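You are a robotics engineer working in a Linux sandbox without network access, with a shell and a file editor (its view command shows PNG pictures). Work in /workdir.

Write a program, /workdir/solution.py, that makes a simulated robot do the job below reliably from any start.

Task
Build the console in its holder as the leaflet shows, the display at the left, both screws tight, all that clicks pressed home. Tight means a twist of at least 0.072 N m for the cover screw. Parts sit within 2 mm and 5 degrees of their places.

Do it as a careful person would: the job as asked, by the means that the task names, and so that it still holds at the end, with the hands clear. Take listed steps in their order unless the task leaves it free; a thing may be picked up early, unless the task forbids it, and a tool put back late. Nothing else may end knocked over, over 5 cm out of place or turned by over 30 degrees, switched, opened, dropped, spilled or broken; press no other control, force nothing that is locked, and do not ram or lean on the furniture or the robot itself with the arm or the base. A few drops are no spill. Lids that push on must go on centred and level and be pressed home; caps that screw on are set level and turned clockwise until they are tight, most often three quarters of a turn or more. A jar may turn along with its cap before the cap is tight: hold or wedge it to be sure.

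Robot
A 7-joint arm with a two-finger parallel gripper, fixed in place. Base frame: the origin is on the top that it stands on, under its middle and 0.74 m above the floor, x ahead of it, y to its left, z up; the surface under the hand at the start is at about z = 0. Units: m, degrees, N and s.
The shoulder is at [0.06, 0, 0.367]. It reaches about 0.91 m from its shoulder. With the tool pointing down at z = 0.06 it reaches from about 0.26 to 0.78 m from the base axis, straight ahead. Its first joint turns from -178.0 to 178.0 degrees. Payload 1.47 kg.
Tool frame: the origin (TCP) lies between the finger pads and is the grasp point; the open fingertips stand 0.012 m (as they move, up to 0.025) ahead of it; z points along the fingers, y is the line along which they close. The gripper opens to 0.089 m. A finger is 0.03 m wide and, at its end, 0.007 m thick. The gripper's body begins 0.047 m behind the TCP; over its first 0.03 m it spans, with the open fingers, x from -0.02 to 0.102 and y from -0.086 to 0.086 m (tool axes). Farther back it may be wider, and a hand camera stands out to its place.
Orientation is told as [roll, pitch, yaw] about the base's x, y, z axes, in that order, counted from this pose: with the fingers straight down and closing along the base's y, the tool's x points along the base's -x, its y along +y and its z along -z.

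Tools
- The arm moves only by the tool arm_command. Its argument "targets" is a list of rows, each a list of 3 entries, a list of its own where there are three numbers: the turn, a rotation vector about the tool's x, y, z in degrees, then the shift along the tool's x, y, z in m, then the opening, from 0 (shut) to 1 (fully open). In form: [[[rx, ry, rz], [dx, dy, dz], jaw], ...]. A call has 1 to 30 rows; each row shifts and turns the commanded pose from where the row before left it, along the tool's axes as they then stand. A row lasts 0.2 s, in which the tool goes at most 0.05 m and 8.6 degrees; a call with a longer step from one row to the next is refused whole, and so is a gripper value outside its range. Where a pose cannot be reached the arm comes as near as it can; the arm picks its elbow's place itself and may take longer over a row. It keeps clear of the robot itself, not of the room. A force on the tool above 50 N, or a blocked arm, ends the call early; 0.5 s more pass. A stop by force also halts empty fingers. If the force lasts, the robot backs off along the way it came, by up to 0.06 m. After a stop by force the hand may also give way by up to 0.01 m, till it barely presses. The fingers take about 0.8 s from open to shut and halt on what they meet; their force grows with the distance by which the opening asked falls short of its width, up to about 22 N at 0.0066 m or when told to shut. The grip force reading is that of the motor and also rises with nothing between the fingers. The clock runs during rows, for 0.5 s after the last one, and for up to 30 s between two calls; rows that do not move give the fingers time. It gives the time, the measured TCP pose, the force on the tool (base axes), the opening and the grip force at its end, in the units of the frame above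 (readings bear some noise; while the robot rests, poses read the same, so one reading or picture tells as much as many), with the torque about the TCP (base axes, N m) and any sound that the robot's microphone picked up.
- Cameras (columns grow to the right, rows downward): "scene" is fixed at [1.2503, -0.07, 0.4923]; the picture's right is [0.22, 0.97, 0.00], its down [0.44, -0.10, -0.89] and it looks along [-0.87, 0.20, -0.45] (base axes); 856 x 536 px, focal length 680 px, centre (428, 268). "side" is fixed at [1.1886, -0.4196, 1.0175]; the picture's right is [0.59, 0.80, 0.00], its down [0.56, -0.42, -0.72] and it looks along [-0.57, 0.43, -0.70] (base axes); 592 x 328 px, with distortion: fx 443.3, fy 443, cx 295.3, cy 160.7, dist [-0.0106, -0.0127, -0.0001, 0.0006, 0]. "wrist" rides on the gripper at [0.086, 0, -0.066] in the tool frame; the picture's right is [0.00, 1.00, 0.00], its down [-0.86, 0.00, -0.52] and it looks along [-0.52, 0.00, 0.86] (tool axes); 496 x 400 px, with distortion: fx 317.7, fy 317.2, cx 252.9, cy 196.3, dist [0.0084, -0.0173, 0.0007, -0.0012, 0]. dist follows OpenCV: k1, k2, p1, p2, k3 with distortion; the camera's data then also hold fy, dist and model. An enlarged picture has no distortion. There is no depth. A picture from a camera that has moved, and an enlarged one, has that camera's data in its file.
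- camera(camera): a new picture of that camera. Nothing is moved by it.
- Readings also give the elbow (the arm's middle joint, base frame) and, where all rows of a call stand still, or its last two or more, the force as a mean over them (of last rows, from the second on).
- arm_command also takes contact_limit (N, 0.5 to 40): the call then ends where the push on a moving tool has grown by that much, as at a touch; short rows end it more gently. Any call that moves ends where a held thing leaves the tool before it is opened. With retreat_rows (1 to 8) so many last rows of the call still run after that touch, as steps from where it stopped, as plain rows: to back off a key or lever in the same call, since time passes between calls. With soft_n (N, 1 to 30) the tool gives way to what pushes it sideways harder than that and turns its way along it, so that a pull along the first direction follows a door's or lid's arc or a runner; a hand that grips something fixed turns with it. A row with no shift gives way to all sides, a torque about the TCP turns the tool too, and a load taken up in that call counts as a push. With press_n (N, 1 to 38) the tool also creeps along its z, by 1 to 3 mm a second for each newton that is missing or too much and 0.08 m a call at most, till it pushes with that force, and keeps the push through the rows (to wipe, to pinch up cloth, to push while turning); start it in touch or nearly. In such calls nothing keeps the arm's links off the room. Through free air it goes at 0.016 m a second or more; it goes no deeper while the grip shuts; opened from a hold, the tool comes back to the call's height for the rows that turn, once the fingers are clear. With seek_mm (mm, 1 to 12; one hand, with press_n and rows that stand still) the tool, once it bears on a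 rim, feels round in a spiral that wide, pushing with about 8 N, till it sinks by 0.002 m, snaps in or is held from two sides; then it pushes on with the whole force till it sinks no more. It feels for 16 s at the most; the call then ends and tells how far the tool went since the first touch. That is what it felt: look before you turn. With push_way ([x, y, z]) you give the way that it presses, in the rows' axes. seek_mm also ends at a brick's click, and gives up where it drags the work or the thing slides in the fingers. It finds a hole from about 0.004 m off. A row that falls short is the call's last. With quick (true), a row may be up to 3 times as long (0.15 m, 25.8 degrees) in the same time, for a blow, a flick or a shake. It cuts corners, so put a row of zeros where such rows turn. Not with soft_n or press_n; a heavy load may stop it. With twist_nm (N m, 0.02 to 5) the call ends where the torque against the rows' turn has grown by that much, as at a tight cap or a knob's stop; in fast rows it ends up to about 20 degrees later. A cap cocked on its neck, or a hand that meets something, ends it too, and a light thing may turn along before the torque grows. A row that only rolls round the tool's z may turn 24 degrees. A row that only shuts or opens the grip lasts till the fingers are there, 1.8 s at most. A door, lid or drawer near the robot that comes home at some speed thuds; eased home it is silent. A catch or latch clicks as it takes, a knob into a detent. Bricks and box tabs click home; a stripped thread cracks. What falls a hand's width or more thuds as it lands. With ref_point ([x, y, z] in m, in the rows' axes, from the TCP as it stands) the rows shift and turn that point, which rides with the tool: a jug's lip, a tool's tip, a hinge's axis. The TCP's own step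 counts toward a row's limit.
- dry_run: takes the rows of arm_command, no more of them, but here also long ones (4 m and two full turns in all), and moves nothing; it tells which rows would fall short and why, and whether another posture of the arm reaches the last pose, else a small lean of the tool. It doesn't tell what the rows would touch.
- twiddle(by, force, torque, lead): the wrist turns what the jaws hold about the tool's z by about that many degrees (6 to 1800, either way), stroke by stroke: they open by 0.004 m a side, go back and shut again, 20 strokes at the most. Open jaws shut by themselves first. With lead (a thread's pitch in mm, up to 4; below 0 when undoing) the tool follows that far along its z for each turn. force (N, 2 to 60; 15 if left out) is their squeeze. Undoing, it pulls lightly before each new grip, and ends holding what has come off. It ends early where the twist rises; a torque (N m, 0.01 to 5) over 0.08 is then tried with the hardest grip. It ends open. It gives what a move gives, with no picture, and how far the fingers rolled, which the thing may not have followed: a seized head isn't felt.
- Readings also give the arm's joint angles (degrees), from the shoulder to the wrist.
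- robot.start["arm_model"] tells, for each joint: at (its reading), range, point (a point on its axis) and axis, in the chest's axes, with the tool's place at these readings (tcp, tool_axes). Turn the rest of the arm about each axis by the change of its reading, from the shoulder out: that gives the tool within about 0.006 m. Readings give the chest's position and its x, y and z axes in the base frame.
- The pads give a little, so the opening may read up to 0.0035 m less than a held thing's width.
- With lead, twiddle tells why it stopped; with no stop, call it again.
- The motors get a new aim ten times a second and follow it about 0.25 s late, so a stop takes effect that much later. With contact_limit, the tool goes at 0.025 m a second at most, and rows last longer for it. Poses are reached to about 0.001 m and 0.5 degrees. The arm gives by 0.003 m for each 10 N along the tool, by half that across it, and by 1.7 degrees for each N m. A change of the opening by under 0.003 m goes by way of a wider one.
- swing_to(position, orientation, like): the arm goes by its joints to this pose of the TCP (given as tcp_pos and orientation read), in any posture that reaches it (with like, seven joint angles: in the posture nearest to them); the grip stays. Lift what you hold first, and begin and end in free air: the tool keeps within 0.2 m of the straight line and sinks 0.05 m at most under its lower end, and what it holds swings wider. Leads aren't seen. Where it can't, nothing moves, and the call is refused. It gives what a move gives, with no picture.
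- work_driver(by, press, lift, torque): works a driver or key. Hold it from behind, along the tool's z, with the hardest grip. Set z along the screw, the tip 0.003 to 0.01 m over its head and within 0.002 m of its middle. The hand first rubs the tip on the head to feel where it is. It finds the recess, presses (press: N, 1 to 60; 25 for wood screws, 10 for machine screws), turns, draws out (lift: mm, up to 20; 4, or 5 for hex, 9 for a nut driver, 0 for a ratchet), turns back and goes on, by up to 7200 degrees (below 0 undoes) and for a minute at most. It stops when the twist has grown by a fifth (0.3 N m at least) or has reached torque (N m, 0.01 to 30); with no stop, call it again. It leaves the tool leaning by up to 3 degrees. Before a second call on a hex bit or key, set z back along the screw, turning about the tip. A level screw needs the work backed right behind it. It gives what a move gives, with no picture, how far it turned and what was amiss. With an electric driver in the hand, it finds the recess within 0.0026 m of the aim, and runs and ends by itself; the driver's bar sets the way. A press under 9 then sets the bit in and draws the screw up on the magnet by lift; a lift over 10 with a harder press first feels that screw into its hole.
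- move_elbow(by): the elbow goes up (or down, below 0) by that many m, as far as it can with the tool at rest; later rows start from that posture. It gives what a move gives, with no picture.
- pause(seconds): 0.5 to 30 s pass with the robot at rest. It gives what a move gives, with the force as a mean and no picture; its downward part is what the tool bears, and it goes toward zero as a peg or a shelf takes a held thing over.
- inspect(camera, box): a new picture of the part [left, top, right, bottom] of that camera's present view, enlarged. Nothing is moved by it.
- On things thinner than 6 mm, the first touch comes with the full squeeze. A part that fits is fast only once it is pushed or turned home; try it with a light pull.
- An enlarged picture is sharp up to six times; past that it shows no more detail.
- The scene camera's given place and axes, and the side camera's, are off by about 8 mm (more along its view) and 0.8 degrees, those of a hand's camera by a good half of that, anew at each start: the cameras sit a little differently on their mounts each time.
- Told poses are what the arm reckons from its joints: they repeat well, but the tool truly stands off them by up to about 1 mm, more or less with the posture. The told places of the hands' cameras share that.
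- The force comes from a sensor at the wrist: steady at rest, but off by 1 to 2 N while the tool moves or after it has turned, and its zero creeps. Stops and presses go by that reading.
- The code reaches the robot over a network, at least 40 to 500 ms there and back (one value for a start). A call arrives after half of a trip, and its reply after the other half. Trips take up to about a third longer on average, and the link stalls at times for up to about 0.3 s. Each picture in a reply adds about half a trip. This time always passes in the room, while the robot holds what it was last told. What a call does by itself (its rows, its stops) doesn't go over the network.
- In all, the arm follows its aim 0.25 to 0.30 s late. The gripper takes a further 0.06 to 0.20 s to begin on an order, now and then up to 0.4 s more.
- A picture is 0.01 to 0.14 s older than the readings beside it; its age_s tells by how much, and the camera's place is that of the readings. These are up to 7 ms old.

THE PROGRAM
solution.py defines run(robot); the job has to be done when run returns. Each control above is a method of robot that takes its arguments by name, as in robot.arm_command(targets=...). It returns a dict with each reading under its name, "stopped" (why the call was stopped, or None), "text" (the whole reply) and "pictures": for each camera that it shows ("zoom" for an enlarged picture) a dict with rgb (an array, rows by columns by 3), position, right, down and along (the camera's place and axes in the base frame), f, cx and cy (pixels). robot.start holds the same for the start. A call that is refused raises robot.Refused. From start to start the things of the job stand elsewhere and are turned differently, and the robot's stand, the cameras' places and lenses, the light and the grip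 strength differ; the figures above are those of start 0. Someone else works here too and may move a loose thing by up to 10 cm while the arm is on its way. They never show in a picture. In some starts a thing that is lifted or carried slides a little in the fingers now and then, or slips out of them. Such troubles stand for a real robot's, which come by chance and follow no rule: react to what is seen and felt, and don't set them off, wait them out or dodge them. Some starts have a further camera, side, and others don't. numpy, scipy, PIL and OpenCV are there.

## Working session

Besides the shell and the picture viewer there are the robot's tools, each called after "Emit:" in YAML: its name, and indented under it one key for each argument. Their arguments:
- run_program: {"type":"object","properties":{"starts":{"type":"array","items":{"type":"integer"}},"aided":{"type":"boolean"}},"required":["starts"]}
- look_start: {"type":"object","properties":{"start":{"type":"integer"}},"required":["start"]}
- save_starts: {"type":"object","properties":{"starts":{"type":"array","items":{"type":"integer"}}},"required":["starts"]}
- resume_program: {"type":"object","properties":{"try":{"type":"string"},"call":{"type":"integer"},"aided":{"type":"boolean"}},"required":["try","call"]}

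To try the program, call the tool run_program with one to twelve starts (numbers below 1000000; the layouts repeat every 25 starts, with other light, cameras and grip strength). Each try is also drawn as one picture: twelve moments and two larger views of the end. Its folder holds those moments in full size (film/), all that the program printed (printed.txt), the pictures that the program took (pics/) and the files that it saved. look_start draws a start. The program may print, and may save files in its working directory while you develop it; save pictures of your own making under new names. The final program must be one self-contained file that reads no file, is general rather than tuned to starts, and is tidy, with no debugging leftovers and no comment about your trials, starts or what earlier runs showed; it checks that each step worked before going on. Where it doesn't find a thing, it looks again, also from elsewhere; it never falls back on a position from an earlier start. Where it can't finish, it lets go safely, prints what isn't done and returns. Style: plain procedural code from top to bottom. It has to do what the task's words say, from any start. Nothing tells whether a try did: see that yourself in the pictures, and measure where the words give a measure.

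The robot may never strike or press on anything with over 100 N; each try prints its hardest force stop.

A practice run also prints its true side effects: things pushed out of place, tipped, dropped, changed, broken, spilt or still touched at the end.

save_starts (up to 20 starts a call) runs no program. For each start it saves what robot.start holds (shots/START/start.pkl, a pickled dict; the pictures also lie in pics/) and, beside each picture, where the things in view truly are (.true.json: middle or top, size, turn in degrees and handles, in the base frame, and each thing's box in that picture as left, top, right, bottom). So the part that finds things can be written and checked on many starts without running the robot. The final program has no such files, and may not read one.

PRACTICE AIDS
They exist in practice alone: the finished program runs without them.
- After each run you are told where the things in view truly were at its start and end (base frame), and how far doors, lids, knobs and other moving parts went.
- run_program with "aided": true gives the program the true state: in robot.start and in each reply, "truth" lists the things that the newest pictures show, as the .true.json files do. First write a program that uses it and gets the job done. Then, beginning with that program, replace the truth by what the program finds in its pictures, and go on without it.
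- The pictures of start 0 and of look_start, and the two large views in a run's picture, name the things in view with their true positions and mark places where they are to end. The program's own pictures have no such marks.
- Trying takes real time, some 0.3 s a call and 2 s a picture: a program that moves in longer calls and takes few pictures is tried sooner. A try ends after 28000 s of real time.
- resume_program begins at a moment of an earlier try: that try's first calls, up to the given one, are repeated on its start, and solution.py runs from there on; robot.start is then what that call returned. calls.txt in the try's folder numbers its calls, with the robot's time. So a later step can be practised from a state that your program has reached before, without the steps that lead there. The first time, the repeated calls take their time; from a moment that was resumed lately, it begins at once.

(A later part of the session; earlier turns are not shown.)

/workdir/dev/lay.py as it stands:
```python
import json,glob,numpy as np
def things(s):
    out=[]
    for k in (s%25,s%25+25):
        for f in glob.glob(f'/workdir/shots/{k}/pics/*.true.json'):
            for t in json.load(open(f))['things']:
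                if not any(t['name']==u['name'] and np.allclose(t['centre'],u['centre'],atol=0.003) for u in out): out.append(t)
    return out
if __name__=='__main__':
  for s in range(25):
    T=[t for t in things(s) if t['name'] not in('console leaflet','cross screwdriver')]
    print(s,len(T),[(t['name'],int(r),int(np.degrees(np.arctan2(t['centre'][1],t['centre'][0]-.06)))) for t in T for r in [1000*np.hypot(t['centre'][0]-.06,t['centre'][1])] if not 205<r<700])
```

```bash
cd /workdir; cat src/d_fit.py src/e_arm.py
```

```text
# ---------------------------------------------------------------- fitting shapes to pictures

def make_view(picture):
    """A picture without distortion, with its camera's pose as it was told."""
    rgb, f, fy = picture["rgb"], picture["f"], picture.get("fy", picture["f"])
    centre = np.array([picture["cx"], picture["cy"]]) - 0.5
    if np.any(picture.get("dist", 0)):
        lens = np.array([[f, 0, centre[0]], [0, fy, centre[1]], [0, 0, 1]])
        maps = cv2.initUndistortRectifyMap(lens, np.array(picture["dist"], float), None, lens,
                                           rgb.shape[1::-1], cv2.CV_32FC1)
        rgb = cv2.remap(rgb, *maps, cv2.INTER_CUBIC, borderMode=cv2.BORDER_REPLICATE)
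    pose = shift(*1000 * np.array(picture["position"]))
    pose[:3, :3] = Rotation.from_matrix(np.c_[picture["right"], picture["down"], picture["along"]]).as_matrix()
    return {"rgb": rgb, "light": rgb.astype(np.float32), "f": np.array([f, fy]),
            "centre": centre, "told": pose, "pose": pose, "hiders": []}


def pixels(view, points):
    local = (np.asarray(points, float) - view["pose"][:3, 3]) @ view["pose"][:3, :3]
    return view["centre"] + view["f"] * local[..., :2] / np.maximum(local[..., 2:], 1.0)


def on_level(view, uv, height):
    """Where the rays through these pixels meet a level plane."""
    flat = (np.asarray(uv, float) - view["centre"]) / view["f"]
    rays = np.concatenate([flat, np.ones_like(flat[..., :1])], -1) @ view["pose"][:3, :3].T
    eye = view["pose"][:3, 3]
    return eye + rays * (height - eye[2]) / np.minimum(rays[..., 2:], -1e-3)


def inside(view, uv, margin=2):
    rows, columns = view["rgb"].shape[:2]
    return np.all((uv > margin) & (uv < np.array([columns, rows]) - 1 - margin), -1)


def sample(image, uv):
    uv = np.asarray(uv, np.float32)
    grid = uv.reshape(len(uv), -1, 2)
    values = cv2.remap(image, grid[..., 0], grid[..., 1], cv2.INTER_LINEAR, borderMode=cv2.BORDER_REPLICATE)
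    return values.reshape(uv.shape[:-1] + image.shape[2:])


def hidden(points, eye, things):
    """Which points lie behind a solid of these (shape, pose) pairs, seen from the eye."""
    covered = np.zeros(len(points), bool)
    for shape, pose in things:
        back = inverse(pose)
        local = apply(back, points)
        rays = apply(back, eye) - local
        for kind, normals, limits in shape:
            if kind == "solid":
                rate = rays @ normals.T + 1e-9
                cut = (limits - 0.12 - local @ normals.T) / rate
                covered |= np.where(rate < 0, cut, 0).max(1, initial=0) < np.where(rate > 0, cut, 1).min(1, initial=1)
    return covered


def outline(shape, pose, view, others=()):
    """Points on the edges that the view can show, and the edges' directions, in the shape's frame."""
    eye = apply(inverse(pose), view["pose"][:3, 3])
    points, ways = [], []
    for kind, first, second in shape:
        if kind == "edge":
            points.append(first)
            ways.append(second)
        elif kind == "post":
            across = np.cross(second, eye - first[0, :3])
            cos = first[:, 3:] / max(length(across), 1e-6)
            for side in (-1, 1) if cos.max() < 0.66 else ():
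                points.append(first[:, :3] + cos * (cos * np.cross(across, second) + side * np.sqrt(1 - cos ** 2) * across))
                ways.append(np.tile(second, (len(first), 1)))
    points, ways = np.concatenate(points), np.concatenate(ways)
    keep = inside(view, pixels(view, apply(pose, points)), 4)
    keep &= np.abs(np.sum(ways * (eye - points), 1)) < 0.985 * length(eye - points)
    points, ways = points[keep], ways[keep]
    keep = ~hidden(apply(pose, points), view["pose"][:3, 3], [(shape, pose), *view["hiders"], *others])
    return points[keep], ways[keep]


def drawn(view, pose, points, ways):
    """The pixels of edge points, and the edges' normals in the picture."""
    uv = pixels(view, apply(pose, points))
    along = pixels(view, apply(pose, points + 0.1 * ways)) - uv
    return uv, along[:, ::-1] * [1, -1] / (length(along)[:, None] + 1e-12)


def nearest_edges(view, uv, normals, reach):
    """How far along each normal the likeliest edge lies (pixels), and how clear it is (0 to 1)."""
    steps = np.arange(-np.ceil(reach) - 2, np.ceil(reach) + 2.1, 0.5)
    sideways = (normals[:, ::-1] * [1, -1])[:, None, None] * np.array([-2.0, -1.0, 0.0, 1.0, 2.0])[:, None]
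    profile = sample(view["light"], uv[:, None, None] + normals[:, None, None] * steps[:, None, None] + sideways).mean(2)
    slope = length(profile[:, 4:] + profile[:, 3:-1] - profile[:, 1:-3] - profile[:, :-4]) / 3
    before, middle, after, steps = slope[:, :-2], slope[:, 1:-1], slope[:, 2:], steps[3:-3]
    contrast = middle / (profile[:, 3:-3].mean(2) + 40)
    clear = contrast ** 2 / (contrast ** 2 + 0.025 ** 2)
    merit = (middle >= before) * (middle > after) * clear * contrast ** 0.3 * np.exp(-(steps / reach) ** 2)
    best = np.arange(len(uv)), merit.argmax(1)
    bend = np.minimum(before[best] - 2 * middle[best] + after[best], -1e-9)
    found = merit[best] > 0
    return (steps[best[1]] + 0.25 * (before[best] - after[best]) / bend) * found, clear[best] * found


def gap_rates(view, pose, points, normals, frame):
    """How far the points move along their normals as the shape shifts along, and turns about, the frame's axes."""
    local = apply(inverse(frame) @ pose, points)
    uv = pixels(view, apply(frame, local))
    moved = [pixels(view, apply(frame @ from_six(0.01 * unit), local)) for unit in np.eye(6)]
    return np.sum((moved - uv) * normals, -1).T / 0.01


def scale_at(view, point):
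    """Pixels to the millimetre at a point."""
    return view["f"][0] / max(1.0, (point - view["pose"][:3, 3]) @ view["pose"][:3, 2])


def edge_gaps(view, pose, points, ways, reach):
    """For edge points: their normals in the picture, the gaps to the nearest edges, weights, and which are met."""
    uv, normals = drawn(view, pose, points, ways)
    scale = scale_at(view, apply(pose, points.mean(0)))
    width = max(1.6, 0.16 * scale, reach * scale)
    gaps, clear = nearest_edges(view, uv, normals, width)
    weights = clear * np.maximum(0, 1 - (gaps / (1.1 * width)) ** 2) ** 2 / (0.8 + 0.06 * scale) ** 2
    return normals, gaps, weights, (np.abs(gaps) < max(0.9, 0.14 * scale)) * np.minimum(1, 1.6 * clear)


def refine(shape, pose, views, spread, frame=None, reach=0.8, others=(), expected=None):
    """Draws a shape onto the nearest edges of the views.

    spread tells how far it may be from the expected pose along and about the frame's axes.
    Returns the pose and the share of its outline that lies on edges.
    """
    frame = pose if frame is None else frame
    stiffness = 1 / np.maximum(np.array(spread, float), 1e-4) ** 2
    expected = pose if expected is None else expected
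    share, seen = 0.0, []
    for index, narrowing in enumerate((1, 1, 0.7, 0.5, 0.35, 0.25, 0.2, 0.2)):
        if index in (0, 3):
            seen = [(view, *outline(shape, pose, view, others)) for view in views]
            seen = [entry for entry in seen if len(entry[1]) >= 8]
            if not seen:
                return pose, 0.0
        matrix = np.diag(stiffness)
        pull = -stiffness * to_six(inverse(frame) @ pose @ inverse(expected) @ frame)
        hits = []
        for view, points, ways in seen:
            normals, gaps, weights, met = edge_gaps(view, pose, points, ways, reach * narrowing)
            rates = gap_rates(view, pose, points, normals, frame)
            matrix += rates.T @ (rates * weights[:, None])
            pull += rates.T @ (gaps * weights)
            hits.append(met)
        pose = frame @ from_six(np.linalg.solve(matrix, pull)) @ inverse(frame) @ pose
        share = np.concatenate(hits).mean()
    return from_six(to_six(pose)), share


def edge_maps(view, shrink):
    """How clear an edge is at each pixel of the shrunk picture, for each of twelve directions."""
    if ("maps", shrink) not in view:
        tone = np.log(view["light"] + 40)
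        tone = cv2.resize(tone, None, fx=1 / shrink, fy=1 / shrink, interpolation=cv2.INTER_AREA)
        tone = cv2.GaussianBlur(tone, (0, 0), 0.6)
        tone -= 0.8 * cv2.GaussianBlur(tone, (0, 0), 3.0)
        du, dv = cv2.Sobel(tone, -1, 1, 0, scale=0.125), cv2.Sobel(tone, -1, 0, 1, scale=0.125)
        uu, uv, vv = (du * du).sum(2), (du * dv).sum(2), (dv * dv).sum(2)
        floor = 0.02 ** 2 + 0.5 * cv2.GaussianBlur(uu + vv, (0, 0), 2.0)
        maps = []
        for angle in np.arange(12) * np.pi / 12:
            cos, sin = float(np.cos(angle)), float(np.sin(angle))
            power = uu * cos * cos + 2 * uv * cos * sin + vv * sin * sin
            clear = cv2.GaussianBlur(power / (power + floor) * (power / (uu + vv + 1e-9)) ** 4, (0, 0), 0.7)
            maps.append(np.pad(clear, 1))
        view["maps", shrink] = np.array(maps)
    return view["maps", shrink]


def search(shape, poses, view, spans, frame=None, others=(), grain=0.5):
    """Tries each pose at every shift within the spans along the frame's axes; gives the best and its merit."""
    axes = np.eye(4) if frame is None else frame
    best = poses[0], 0.0
    for pose in poses:
        points, ways = outline(shape, pose, view, others)
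        if len(points) < 8:
            continue
        thinned = np.linspace(0, len(points) - 1, min(len(points), 240)).astype(int)
        points, ways = points[thinned], ways[thinned]
        scale = scale_at(view, apply(pose, points.mean(0)))
        shrink = int(np.clip(round(grain * scale), 1, 8))
        step = shrink / scale
        maps = edge_maps(view, shrink)
        grid = np.meshgrid(*[np.arange(-int(span / step), int(span / step) + 1) * step for span in spans])
        shifts = np.stack(grid, -1).reshape(-1, 3).astype(np.float32)
        uv, normals = drawn(view, pose, points, ways)
        direction = np.round(np.arctan2(normals[:, 1], normals[:, 0]) * 12 / np.pi).astype(int) % 12
        local = apply(inverse(view["pose"]) @ pose, points).astype(np.float32)
        moves = (shifts @ (view["pose"][:3, :3].T @ axes[:3, :3]).T).astype(np.float32)
        origin, f = (view["centre"] + 0.5) / shrink + 1, view["f"] / shrink
        merit = np.zeros(len(shifts), np.float32)
        for point, layer in zip(local, direction):
            depth = moves[:, 2] + point[2]
            column = np.clip(origin[0] + f[0] * (moves[:, 0] + point[0]) / depth, 0, maps.shape[2] - 1)
            row = np.clip(origin[1] + f[1] * (moves[:, 1] + point[1]) / depth, 0, maps.shape[1] - 1)
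            merit += maps[layer][row.astype(int), column.astype(int)]
        merit /= len(points) + 10
        if merit.max() > best[1]:
            best = shift(*axes[:3, :3] @ shifts[merit.argmax()]) @ pose, float(merit.max())
    return best

# ---------------------------------------------------------------- the arm and its camera
# "rig" is a dict with all that the program knows: the robot, its commanded pose ("aim"), its
# measured pose ("tool"), the camera's mount, and where the things lie.

DOWN = turn(y=180)
WIDE_OPEN = 88.9
SHOULDER = np.array([60.0, 0.0, 367.0])
JOINT_STIFFNESS = 1000 * np.array([1500, 1500, 1000, 1000, 1000, 800, 800])
JOINT_ROOM = np.array([25, 8, 25, 5, 25, 10, 25])
WRIST_GIVE = 0.3


def note(rig, reply):
    tool = shift(*1000 * np.array(reply["tcp_pos"]))
    tool[:3, :3] = Rotation.from_euler("xyz", reply["orientation"], degrees=True).as_matrix()
    rig.update(reply=reply, tool=tool @ DOWN, width=1000 * reply["width"])
    return reply


def between(start, goals, step=45.0, angle=8.0):
    """The poses, a row apart, on straight lines through the goals."""
    poses = []
    for goal in goals:
        way = to_six(inverse(start) @ goal)
        count = int(max(length(way[:3]) / step, length(way[3:]) / angle)) + 1
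        poses += [start @ from_six(way * (index + 1) / count) for index in range(count)]
        start = goal
    return poses


def rows_through(start, poses, opening):
    ways = [to_six(inverse(first) @ second) for first, second in zip([start] + poses, poses)]
    return [[way[3:].tolist(), (way[:3] / 1000).tolist(), float(np.clip(opening / WIDE_OPEN, 0, 1))] for way in ways]


def move(rig, goals, step=45.0, settle=2, **options):
    """Moves through the goals; gives the reason if the robot stopped on the way."""
    poses = between(rig["aim"], goals, step) + [goals[-1]] * settle
    for first in range(0, len(poses), 30):
        batch = poses[first:first + 30]
        reply = note(rig, rig["robot"].arm_command(targets=rows_through(rig["aim"], batch, rig["opening"]), **options))
        rig["aim"] = rig["tool"] if reply["stopped"] else batch[-1]
        if reply["stopped"]:
            return reply["stopped"]
    return None


def set_fingers(rig, opening):
    rig["opening"] = opening
    move(rig, [rig["aim"]], settle=1)


def swing(rig, goal, like=None):
    """Goes to a pose by the joints, which also ties the commanded pose to it anew."""
    orientation = Rotation.from_matrix((goal @ DOWN)[:3, :3]).as_euler("xyz", degrees=True)
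    like = rig["reply"]["joint angles"] if like is None else like
    reply = note(rig, rig["robot"].swing_to(position=(goal[:3, 3] / 1000).tolist(), orientation=orientation.tolist(),
                                            like=[float(angle) for angle in like]))
    rig["aim"] = rig["tool"] if reply["stopped"] else goal
    return reply["stopped"]


def arm_at(rig, angles):
    """A point on each joint's axis, the axes, and the tool's pose, at these joint angles."""
    model, link, points, axes = rig["model"], shift(z=SHOULDER[2]), [], []
    for point, axis, angle in zip(1000 * np.array(model["point"]), np.array(model["axis"]), angles - np.array(model["at"])):
        points.append(apply(link, point))
        axes.append(link[:3, :3] @ axis)
        step = turn(*axis * angle)
        step[:3, 3] = point - step[:3, :3] @ point
        link = link @ step
    tool = shift(*1000 * np.array(model["tcp"]))
    tool[:3, :3] = np.transpose(model["tool_axes"])
    return np.array(points), np.array(axes), link @ tool


def posture(rig, goal, seed):
    """Joint angles near the seed that put the tool at the goal with the elbow up, or None."""
    angles, (low, high) = np.array(seed, float), np.transpose(rig["model"]["range"])
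    for index in range(22):
        points, axes, tool = arm_at(rig, angles)
        error = np.r_[(goal - tool)[:3, 3] / 300, cv2.Rodrigues(goal[:3, :3] @ tool[:3, :3].T)[0][:, 0]]
        rates = np.c_[np.cross(axes, tool[:3, 3] - points) / 300, axes].T
        wish = (np.clip(angles, low + JOINT_ROOM, high - JOINT_ROOM) - angles - angles * [0, 0, 0.6, 0, 0.1, 0, 0]) * (index < 16)
        change = wish + rates.T @ np.linalg.solve(rates @ rates.T + 1e-4 * np.eye(6), np.degrees(error) - rates @ wish)
        angles += change * min(1, 30 / np.abs(change).max(initial=1e-9))
    return angles if length(error) < 0.003 and np.all((angles > low + 4) & (angles < high - 4)) else None


def postures(rig, goal):
    """The different postures that put the tool at the goal, the easiest first."""
    wrist = apply(goal, (0, 0, -247)) - SHOULDER
    bearing, found = np.degrees(np.arctan2(wrist[1], wrist[0])), []
    for forearm, bend in ((0, 30), (70, 40), (-70, 40), (50, -40), (-50, -40)):
        seed = np.array([bearing, length(wrist[:2]) / 10 - 10, 0, 190 - length(wrist[:2]) / 7, forearm, bend, 0])
        seed[6] = yaw_of(inverse(arm_at(rig, seed)[2]) @ goal)
        angles = posture(rig, goal, seed)
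        if angles is not None and all(np.abs(angles - other).max() > 20 for other in found):
            found.append(angles)
        if found and abs(goal[2, 2]) > 0.99:
            break
    return sorted(found, key=strain)


def strain(angles):
    return (angles[2] / 60) ** 2 + (angles[4] / 120) ** 2 + (angles[6] / 150) ** 4


def give(rig):
    """How far the arm yields to each newton that pushes the tool upward: a shift and a turn, in base axes."""
    points, axes, tool = arm_at(rig, rig["reply"]["joint angles"])
    levers = np.cross(axes, tool[:3, 3] - points)
    return levers[:, 2] / JOINT_STIFFNESS @ np.c_[levers, np.degrees(axes)] + [0, 0, WRIST_GIVE, 0, 0, 0]


def force(rig):
    return np.array(rig["reply"].get("mean force") or rig["reply"]["force"])


def heard(rig, sound):
    return any(line.startswith("heard") and sound in line for line in rig["reply"]["text"].splitlines())


def touch(rig, goal, limit=3.0):
    """Goes down to the goal slowly, and stops where the tool meets something."""
    stopped = move(rig, [goal], step=3.0, settle=0, contact_limit=limit)
    rig["aim"] = shift(z=rig["aim"][2, 3] - goal[2, 3]) @ goal
    return stopped


def push(rig, goal, wanted):
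    """Goes down toward the goal till the tool meets something, and pushes on till it bears the wanted force.

    The arm yields outward as well as upward, so each step leans against that. The load is taken off
    again at the end. Gives the height that was reached, and whether something snapped in.
    """
    tare, spot, snapped, asked = force(rig), goal.copy(), False, 0.0
    for _ in range(24):
        if asked == 0:
            touch(rig, shift(z=goal[2, 3] - spot[2, 3]) @ spot)
        load, spot[2, 3] = force(rig) - tare, rig["tool"][2, 3]
        snapped = snapped or heard(rig, "snap")
        if load[2] > wanted - 1 or spot[2, 3] < goal[2, 3] + 0.6 or length(spot[:2, 3] - goal[:2, 3]) > 2.5:
            break
        spot[:2, 3] += 0.25 * load[:2]
        asked = min(asked, load[2] + 2) + min(4, wanted - load[2])
        lead = -give(rig) * (asked - np.array([2, 2, 0, 2, 2, 2]))
        if move(rig, [shift(*spot[:3, 3]) @ from_six(lead) @ shift(*-spot[:3, 3]) @ spot], settle=1):
            break
        snapped = snapped or heard(rig, "snap")
        asked *= force(rig)[2] - tare[2] > 0.8
    spot[2, 3] = rig["tool"][2, 3]
    move(rig, [spot], step=4.0, settle=1)
    return spot[2, 3], snapped


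def corners(size, pose, margin=0.0):
    long, wide, high = np.array(size) / [2, 2, 1] + margin
    return apply(pose, [(x, y, z) for x in (-long, long) for y in (-wide, wide) for z in (-margin, high)])


def look(rig, points=None):
    """A view from the hand camera, enlarged round the points if some are given."""
    camera = dict(rig["wrist"], pose=rig["tool"] @ rig["mount"])
    if points is None:
        picture = rig["robot"].camera(camera="wrist")["pictures"]["wrist"]
    else:
        limit = np.array(camera["rgb"].shape[1::-1])
        uv = np.clip(pixels(camera, points), 0, limit)
        half = limit * np.clip(((uv.max(0) - uv.min(0)) / limit).max(), 1 / 5, 1) / 2
        middle = np.clip((uv.max(0) + uv.min(0)) / 2, half, limit - half)
        box = [int(round(value)) for value in (*(middle - half), *(middle + half))]
        picture = rig["robot"].inspect(camera="wrist", box=box)["pictures"]["zoom"]
    return dict(make_view(picture), pose=camera["pose"], tool=rig["tool"],
                hiders=[(finger_solids(rig["width"]), rig["tool"])])


def calibrate_mount(rig):
    """Finds how the hand camera sits on the hand, from the outline of the open fingers."""
    shape, tool = open_fingers_shape(), rig["tool"]
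    views = [dict(look(rig, corners((44, 22, 28), tool @ shift(0, y, -10))), hiders=[]) for y in (-51, 51)]
    camera, best = views[0]["pose"], (tool, 0.0)
    for view in views:
        for depth in range(-12, 13, 3):
            pose = search(shape, [shift(*camera[:3, 2] * depth) @ tool], view, (10, 10, 0), camera)[0]
            for reach in (1.5, 0.8):
                pose, share = refine(shape, pose, views, (9, 9, 9, 0.5, 0.5, 0.5), camera, reach, expected=tool)
            best = max(best, (pose, share), key=lambda fit: fit[1])
    if best[1] > 0.75:
        rig["mount"] = inverse(best[0]) @ camera
    return views if best[1] > 0.75 else []


def polish_mount(rig, finger_views, holder_views, holder):
    """Fits the camera's mount and the holder's pose together; gives that pose and how well it fits."""
    fingers, hits = open_fingers_shape(), [0.0]
    for reach in (1.5, 1.5, 1.0, 1.0, 0.7, 0.5, 0.4, 0.3):
        matrix, pull, hits = np.diag([1.0] * 9 + [1e8, 1e8, 1.0]), np.zeros(12), []
        for index, view in enumerate(holder_views + 3 * finger_views):
            of_holder = index < len(holder_views)
            shape, pose = (HOLDER, holder) if of_holder else (fingers, view["tool"])
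            view["pose"] = view["tool"] @ rig["mount"]
            points, ways = outline(shape, pose, view)
            normals, gaps, weights, met = edge_gaps(view, pose, points, ways, reach)
            rates = np.c_[-gap_rates(view, pose, points, normals, view["pose"]),
                          gap_rates(view, pose, points, normals, holder) * of_holder]
            matrix += rates.T @ (rates * weights[:, None])
            pull += rates.T @ (gaps * weights)
            hits.append(met.mean())
        change = np.linalg.solve(matrix, pull)
        rig["mount"], holder = rig["mount"] @ from_six(change[:6]), holder @ from_six(change[6:])
    return holder, min(hits)
```

```bash
cd /workdir; cat src/f_route.py dev/p1.py dev/mk.py dev/h0.py
```

```text
# ---------------------------------------------------------------- routes and grasps

STAND = (solid_box(-16, 43, 68, 100, 308, 346) + solid_round(0, 0, 0, 68, 113) + solid_round(60, 0, 100, 112, 64)
         + solid_round(60, 0, 100, 300, 50) + solid_round(60, 0, 280, 460, 95) + solid_round(-110, 160, 100, 1200, 45))
CRUISING_HEIGHT = 75.0


def box_points(low, high, gap):
    """Points all over the faces of a box."""
    axes = [np.linspace(a, b, int(abs(b - a) / gap) + 2) for a, b in zip(low, high)]
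    points = np.stack(np.meshgrid(*axes), -1).reshape(-1, 3)
    return points[np.any((points == low) | (points == high), 1)]


HAND_BODY = np.concatenate([box_points((-22, -55, -90), (36, 55, -45), 20), box_points((76, -15, -106), (115, 15, -64), 14),
                            box_points((-57, -20, -125), (-30, 20, -82), 20), box_points((-40, -53, -180), (75, 53, -110), 35),
                            box_points((-45, -45, -300), (45, 45, -210), 45)])


def hand_points(opening):
    tip, half = tip_reach(opening), opening / 2
    finger = np.concatenate([box_points((-13, half, tip - 1), (13, half + 7, tip), 5),
                             box_points((-16, half, tip - 40), (16, half + 7, tip - 3), 10),
                             box_points((-9, half + 12, tip - 30), (9, half + 13, tip - 10), 10),
                             box_points((-16, half + 13, -50), (20, half + 46, tip - 48), 18)])
    return np.concatenate([finger, finger * [1, -1, 1], HAND_BODY])


def moving_points(opening, name=None, held=None):
    """Points on the hand and on the part that it holds, in the tool's frame."""
    if name is None:
        return hand_points(opening)
    long, wide, high = PARTS[name]["size"]
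    return np.r_[hand_points(opening), apply(held, box_points((-long / 2, -wide / 2, 0), (long / 2, wide / 2, high), 14))]


def bulk(size):
    return solid_round(0, 0, 0, size[2], size[0] / 2) if size[0] == size[1] else solid_box(0, 0, 0, size[2], *size[:2])


def obstacles(rig, skip=None):
    parts = [(bulk(PARTS[name]["size"]), pose) for name, pose in rig["poses"].items() if name != skip]
    return [(STAND, np.eye(4))] + rig["fixtures"] + parts


def clearance(points, poses, things):
    """The least gap between the points, taken to each of the poses, and the things' solids."""
    points, least = np.concatenate([apply(pose, points) for pose in poses]), 1000.0
    for shape, pose in things:
        for _, normals, limits in shape:
            turned = normals @ pose[:3, :3].T
            least = min(least, (turned @ points.T - (limits + turned @ pose[:3, 3])[:, None]).max(0).min())
    return least


def in_reach(pose, slack=0.0):
    """Whether the arm can put its wrist where this pose needs it, neither folded up nor stretched out."""
    shoulder = apply(inverse(pose), SHOULDER)
    return 150 + slack < np.hypot(length(shoulder[:2]) - 76, shoulder[2] + 247) < 642 - slack


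def to_polar(pose):
    """Distance and bearing from the shoulder, height, the hand's roll (0: camera outward) and its lean."""
    x, y = pose[:2, 3] - SHOULDER[:2]
    bearing = np.degrees(np.arctan2(y, x))
    local = turn(z=-bearing) @ pose
    lean = np.array([local[1, 2], -local[0, 2]])
    lean *= tilt_of(local @ DOWN) / max(length(lean), 1e-9)
    return np.array([np.hypot(x, y), bearing, pose[2, 3], yaw_of(turn(*-lean) @ local), *lean])


def from_polar(polar):
    distance, bearing, height, roll = polar[:4]
    return upright(*SHOULDER[:2], height, bearing) @ shift(distance) @ turn(*polar[4:]) @ turn(z=roll + 180) @ DOWN


def passable(points, poses, things, margin):
    dense = between(poses[0], poses, 20.0, 8.0)
    return all(in_reach(pose) for pose in dense) and clearance(points, dense, things) > margin


def way_up(pose, points, things):
    """Poses from this one up to the cruising height, if need be drawing away from the robot's stand."""
    rise = shift(z=max(0.0, CRUISING_HEIGHT - apply(pose, points)[:, 2].min()))
    outward = pose[:2, 3] - SHOULDER[:2]
    outward = outward / length(outward) * (1 if length(outward) < 450 else -1)
    margin = min(8.0, clearance(points, [pose], things) - 1)
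    for distance in (0, 40, 80, 130, 180):
        away = shift(*distance * outward) @ pose
        for way in ([pose, rise @ away], [pose, away, rise @ away]):
            if in_reach(way[-1], 8) and passable(points, way, things, margin):
                if clearance(points, way[-1:], things) > 12:
                    return way
    return None


def route(rig, goal, points, things):
    """Poses that lead to the goal clear of all things, without rolling the wrist into its stop."""
    leaving, arriving = way_up(rig["aim"], points, things), way_up(goal, points, things)
    if leaving is None or arriving is None:
        return None
    first, last = to_polar(leaving[-1]), to_polar(arriving[-1])
    wrist = -rig["reply"]["joint angles"][6]
    first[3] = wrist + wrap(first[3] - wrist)
    hub = to_polar(rig["hub"])
    for extra in (0, 60, 130):
        lift = np.array([0, 0, extra, 0, 0, 0])
        turning = [np.r_[hub[:2], max(first[2], last[2]) + extra, roll, 0, 0] for roll in (first[3], last[3])]
        for stops in ([first + lift, last + lift], [first + lift, *turning, last + lift]):
            poses = []
            for a, b in zip(stops, stops[1:]):
                count = int(np.abs((b - a) / [200, 20, 200, 40, 20, 20]).max()) + 1
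                poses += [from_polar(polar) for polar in np.linspace(a, b, count, endpoint=False)]
            poses = poses[0 if extra else 1:] + [from_polar(last + lift)] * (extra > 0)
            if passable(points, leaving[-1:] + poses + arriving[-1:], things, 11):
                return leaving[1:] + poses + arriving[::-1]
    return None


def arm_can_follow(rig, poses):
    try:
        return not rig["robot"].dry_run(targets=rows_through(rig["aim"], poses, rig["opening"])).get("would fall short")
    except rig["robot"].Refused:
        return False


def grip_pose(grip, yaw=0.0, lean=0.0, offset=0.0):
    """The tool's pose in a part's frame. A leaning hand takes the part with the low corners of its fingers."""
    place, hand_turn, width, height = grip
    inset = min(12.0, (1.2 + width / 12) / max(np.tan(np.radians(abs(lean))), 1e-6))
    side = 1 if lean >= 0 else -1
    corner = upright(place, 0, height + 3, hand_turn + yaw) @ DOWN @ shift(offset - side * inset)
    return corner @ turn(y=lean) @ shift(side * 12, 0, 3 - tip_reach(width))


def best_flip(T): return min((T,T@turn(z=180)),key=lambda T:abs(roll_of(T)))
def fit(name,pose,views,spread,**kw):
    T,sh=refine(PARTS[name]['shape'] if name in PARTS else HOLDER,pose,views,spread,**kw)
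    for v in views: v['log']['fits']=[f for f in v['log']['fits'] if f[0]!=name]+[(name,T)]
    return T,sh
def blue_frame(view):
    c=view['light']; m=((c[...,2]>1.4*c[...,0]+10)&(c[...,2]>1.2*c[...,1])).astype(np.uint8); n,lab=cv2.connectedComponents(cv2.dilate(m,np.ones((3,3))))
    best=(1e9,None)
    for i in range(1,n):
        P=on_level(view,np.argwhere((lab==i)&(m>0))[:,::-1],11)[:,:2].astype(np.float32); (x,y),(a,b),an=cv2.minAreaRect(P); e=abs(max(a,b)-285)+abs(min(a,b)-68)
        if e<best[0]: best=e,upright(x,y,8,an+90*(b>a))
    return best
def setup(rig):
    H=HOLD; TAG[0]='calib'
    simple_travel(rig,best_flip(H@shift(0,0,300)@DOWN)@shift(70)); F=calibrate_mount(rig); M0=rig['mount']
    TAG[0]='holder'; v=look(rig); e,H=blue_frame(v)
    if H[:3,0]@HOLD[:3,0]<0: H=H@turn(z=180)
    H,sh=fit('holder',H,[v],(5,5,.5,.01,.01,2),reach=1.5); print(len(F),e,H[:3,3],yaw_of(H),sh)
    V=[]
    for x,a,back in((-130,0,0),(130,0,50),(130,70,0),(-130,70,40)):
        G=best_flip(H@shift(x,0,70)@DOWN); G=G@turn(z=a*np.sign(roll_of(G))); simple_travel(rig,G@shift(-back),90); V.append(look(rig,corners((30,63,6),H@shift(x),5)))
    H,sh=polish_mount(rig,F,V+[v],H); print(H[:3,3],yaw_of(H),sh,to_six(inverse(M0)@rig['mount']))
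    for v in V: v['log'].update(pose=v['pose'],fits=[('holder',H)])
    rig['holder']=H; rig['console']=H; rig['built']={}
LOUD=[None]; DEPTH=[0]
_move=move
def move(rig,goals,*a,**k):
    s=_move(rig,goals,*a,**k)
    if LOUD[0] is not None: print('      ',rig['tool'][:3,3]-LOUD[0][:3,3],force(rig),'%.1f'%rig['width'],*extra(rig['reply']))
    return s
def pick(rig,name,pose,off=0):
    part=PARTS[name]; x,a,w,h=part['grips'][0]; seat=rig['console']@shift(*part['seat']); print(name)
    opts=[]
    for sym in ([0] if part['period']==360 else [0,180] if part['period'] else range(0,360,15)):
        for flip in(0,180):
            g=shift(x+off,0,h+tip_reach(w))@turn(z=flip)@DOWN; P=pose@turn(z=sym)
            opts.append((abs(roll_of(P@g))**3*(100 if length(P[:2,3])<330 else 1)+abs(roll_of(seat@g))**3,len(opts),P,g))
    _,_,pose,g=min(opts,key=lambda o:o[:2]); rnd=part['period']==0
    rig['opening']=WIDE_OPEN; TAG[0]=name+' look'
    simple_travel(rig,shift(z=60)@pose@g@shift(-60*(abs(roll_of(pose@g))>60 or length(pose[:2,3])>350))); swing(rig,rig['aim']); v1=look(rig,corners(part['size'],pose,12))
    T,m=search(part['shape'],[pose@turn(z=a) for a in([0] if rnd else np.arange(-2,2.1,1))],v1,(10,10,0)); T,sh=fit(name,T,[v1],(3,3,.01,.01,.01,.01 if rnd else 3))
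    move(rig,[shift(z=30)@T@g]); v2=look(rig,corners(part['size'],T,4)); T,sh2=fit(name,T,[v1,v2],(3,3,1,.01,.01,.01 if rnd else 3))
    print('   found',to_six(inverse(pose)@T),'%.2f %.2f %.2f'%(m,sh,sh2))
    o=max(w+10,24); set_fingers(rig,o); touch(rig,shift(z=-T[2,3])@T@g); set_fingers(rig,0); say(rig,'shut',T@g)
    TAG[0]=name+' grasp'; v=look(rig,corners(part['size'],T,3)); T2,sh=fit(name,T,[v],(1,1,.01,.3,.01,.01 if rnd else 1),frame=T); held=inverse(rig['tool'])@T2
    print('   grasp',to_six(g@held),'%.2f'%sh); rig['held']=held
def hover(rig,name,up=25):
    part=PARTS[name]; held=rig['held']; rnd=part['period']==0
    seat=rig['console']@shift(*part['seat']); G=seat@inverse(held)
    move(rig,[shift(z=30)@rig['aim']],step=15,settle=0); t0=time.process_time()
    rig['poses']={k:rig['built'].get(k,P) for k,P in ROUGH.items() if k in PARTS}; rig['fixtures']=[]; rig['hub']=rig['holder']
    W=route(rig,shift(z=up+25)@G,moving_points(rig['width'],name,held),obstacles(rig,name)); print('   route',len(W),'%.2f'%(time.process_time()-t0),arm_can_follow(rig,W),move(rig,W)); swing(rig,shift(z=up)@G); move(rig,[rig['aim']],settle=0); TAG[0]=name+' hover'
    v=look(rig,np.r_[corners(part['size'],seat,12),corners(part['size'],shift(z=up)@seat,3)])
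    T=rig['tool']@held; T2,sh=fit(name,T,[v],(1,1,.01,.3,.5,.01 if rnd else 1)); print('   hover',to_six(inverse(T)@T2),'%.2f'%sh,end=' ')
    T3,sh=refine(part['shape'],T,[v],(2,1,2,.3,2,.01 if rnd else 1)); print('free',to_six(inverse(T)@T3),'%.2f'%sh)
    rig['held']=held=inverse(rig['tool'])@T2
    base=BASE.get(name)
    if base:
        B=rig['built'][base]; others=[(part['shape'],T2)]+[(PARTS[k]['shape'],P) for k,P in rig['built'].items() if k!=base and k!='window']+[(HOLDER,rig['holder'])]
        B2,sh=fit(base,B,[v],(.7,.7,.01,.01,.01,.1),others=others,frame=seat); seat2=B2@inverse(B)@seat; print('   target',to_six(inverse(seat)@seat2),'%.2f'%sh)
        seat=B2@shift(*(np.array(part['seat'])-PARTS[base]['seat']))
    return seat,seat@inverse(held)
Z3=[0,0,0]
def press(rig,f,n=6,**kw): note(rig,rig['robot'].arm_command(targets=[[Z3,Z3,rig['opening']/WIDE_OPEN]]*n,press_n=f,**kw))
def unload(rig,f):
    rig['aim']=rig['tool']@shift(z=f/2.65); move(rig,[rig['tool']],step=4)
def place(rig,name,up=25,f=14):
    part=PARTS[name]; seat,G=hover(rig,name,up)
    LOUD[0]=G; DEPTH[0]=push(rig,shift(z=-7)@G,f)[0]-G[2,3]; LOUD[0]=None
    set_fingers(rig,part['grips'][0][2]+5)
    check(rig,name,seat,G)
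def check(rig,name,seat,G):
    part=PARTS[name]; rnd=part['period']==0
    if move(rig,[shift(z=45)@G],step=15): move(rig,[shift(z=45)@G],step=15)
    set_fingers(rig,WIDE_OPEN); TAG[0]=name+' check'; V=[look(rig,corners(part['size'],seat,8))]
    move(rig,[shift(z=45)@G@shift(-65)]); V.append(look(rig,corners(part['size'],seat,8)))
    others=[(PARTS[k]['shape'],P) for k,P in rig['built'].items() if k!='window' and k!=name]+[(HOLDER,rig['holder'])]
    T=shift(z=DEPTH[0])@seat
    T,sh=fit(name,T,V,(1,1,2,.01,.01,.01 if rnd else 1),others=others); print('   check',to_six(inverse(rig['console'])@T),'%.2f'%sh)
    rig['built'][name]=T
    if name=='shell': rig['console']=T
    scene_zoom(rig,seat[:3,3],60,name)
    pickle.dump({k:v for k,v in rig.items() if k in('mount','holder','console','built')},open(f'state_{name}.pkl','wb'))
BASE={'display board':'shell','key board':'shell','beeper':'shell','green button':'key board','yellow button':'key board','red button':'key board','left screw':'cover','right screw':'cover','window':'cover','knob':'cover','safety tag':'cover'}
def job(rig):
    setup(rig)
    for name in PARTS:
        pick(rig,name,ROUGH[name],{'beeper':-4,'right screw':9}.get(name,0)); place(rig,name,{'cover':38,'beeper':28}.get(name,22),5 if 'screw' in name else 12)
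"""mk.py LAYOUT file... : experiment build with rough places of one layout"""
import sys,glob,pickle
sys.path.insert(0,'/workdir/dev')
from lay import things
exec(open('/workdir/dev/vis.py').read())
s=int(sys.argv[1]); N={'console shell':'shell','console cover':'cover','display window':'window','speed knob':'knob'}; R={}
for t in things(s):
    n=N.get(t['name'],t['name'])
    if n=='cover screw': n='right screw' if 'left screw' in R else 'left screw'
    R[n]=(1000*t['centre'][0],1000*t['centre'][1],1000*t['foot_top_z'][0],t['yaw'])
v=make_view(pickle.load(open(f'/workdir/shots/{s}/start.pkl','rb'))['pictures']['scene']); c=v['light']
m=((c[...,2]>1.5*c[...,0]+10)&(c[...,2]>1.25*c[...,1])).astype(np.uint8); n,lab,st,_=cv2.connectedComponentsWithStats(cv2.dilate(m,np.ones((3,3))))
best=None
for i in range(1,n):
    P=on_level(v,np.argwhere((lab==i)&(m>0))[:,::-1],11)[:,:2].astype(np.float32); (x,y),(a,b),an=cv2.minAreaRect(P); e=abs(max(a,b)-285)+abs(min(a,b)-68)
    if best is None or e<best[0]: best=e,x,y
print(best,R)
src=''.join(open(f).read() for f in sorted(glob.glob('/workdir/src/[a-f]_*.py')))
src+=f'ROUGH={{k:upright(*v) for k,v in {R!r}.items()}}\nHOLD=upright({best[1]},{best[2]},8,{R["console leaflet"][3]})\n'
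open('/workdir/solution.py','w').write(src+open('/workdir/dev/h0.py').read()+''.join(open(f'/workdir/dev/{f}.py').read() for f in sys.argv[2:]))

# ---- dev harness
import pickle, time, traceback
np.set_printoptions(precision=2,suppress=True,linewidth=170)
LOG=[]; TAG=['']
_look=look
def look(rig,points=None):
    v=_look(rig,points)
    LOG.append(dict({k:v[k] for k in('f','centre','pose','tool','told')},png=cv2.imencode('.png',v['rgb'])[1],tag=TAG[0],width=rig['width'],mount=rig['mount'])); v['log']=LOG[-1]; v['log']['fits']=[]
    return v
def scene_zoom(rig,P,half,tag):
    c=make_view(SCENE[0]); u=pixels(c,P); h=half*scale_at(c,P)
    box=[int(x) for x in np.clip([u[0]-h*1.6,u[1]-h,u[0]+h*1.6,u[1]+h],0,[856,536]*2)]
    try: v=make_view(rig['robot'].inspect(camera='scene',box=box)['pictures']['zoom'])
    except Exception as e: return
    LOG.append(dict({k:v[k] for k in('f','centre','pose','told')},png=cv2.imencode('.png',v['rgb'])[1],tag='S '+tag,tool=rig['tool'],width=rig['width'],fits=[]))
SCENE=[None]
PLAIN=('time','tcp_pos','orientation','force','wrist_torque','width','finger_force','joint angles','elbow','chest position','chest axes','mean force',"joints allow a turn about the tool's z of",'truth')
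def extra(r): return [l[:60] if 'as much as was asked' in l else l for l in r['text'].split('\n') if l.split(':')[0] not in PLAIN]
def say(rig,tag,ref=None):
    r=rig['reply']; print('  ',tag,'t',r['time'],rig['tool'][:3,3]-(0 if ref is None else ref[:3,3]),'F',r.get('mean force') or r['force'],'T',r['wrist_torque'],'w %.1f'%rig['width'],r['finger_force'],*extra(r))
def dump(rig):
    pickle.dump(LOG,open('log.pkl','wb'))
NAMES={'console shell':'shell','console cover':'cover','display window':'window','speed knob':'knob'}
def new_rig(robot):
    rig={'robot':robot,'opening':WIDE_OPEN}; note(rig,robot.start); rig['aim']=rig['tool']; rig['model']=robot.start['arm_model']
    pics=robot.start.get('pictures') or {}
    rig['wrist']=make_view(pics['wrist'] if 'wrist' in pics else robot.camera(camera='wrist')['pictures']['wrist']); rig['mount']=inverse(rig['tool'])@rig['wrist']['told']
    SCENE[0]=pics['scene'] if 'scene' in pics else robot.camera(camera='scene')['pictures']['scene']
    return rig
def roll_of(T): return wrap(yaw_of(T)-np.degrees(np.arctan2(T[1,3],T[0,3]-60)))
def simple_travel(rig,goal,z=130):
    a=rig['aim']; p0=a[:3,3].copy(); p1=goal[:3,3].copy(); p0[2]=max(z,p0[2]); p1[2]=max(z,p1[2]); r0,r1=roll_of(a),roll_of(goal); P=[]
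    for t in np.linspace(0,1,int(2+max(abs(r1-r0)/23,length(p1-p0)/130))):
        p=p0+(p1-p0)*t; P.append(upright(*p,r0+(r1-r0)*t+np.degrees(np.arctan2(p[1],p[0]-60))+180)@DOWN)
    s=move(rig,P+[goal])
    if s: print('   TRAVEL STOP',s)
    return s
def run(robot):
    rig=new_rig(robot)
    try: job(rig)
    except Exception: traceback.print_exc()
    dump(rig)
```

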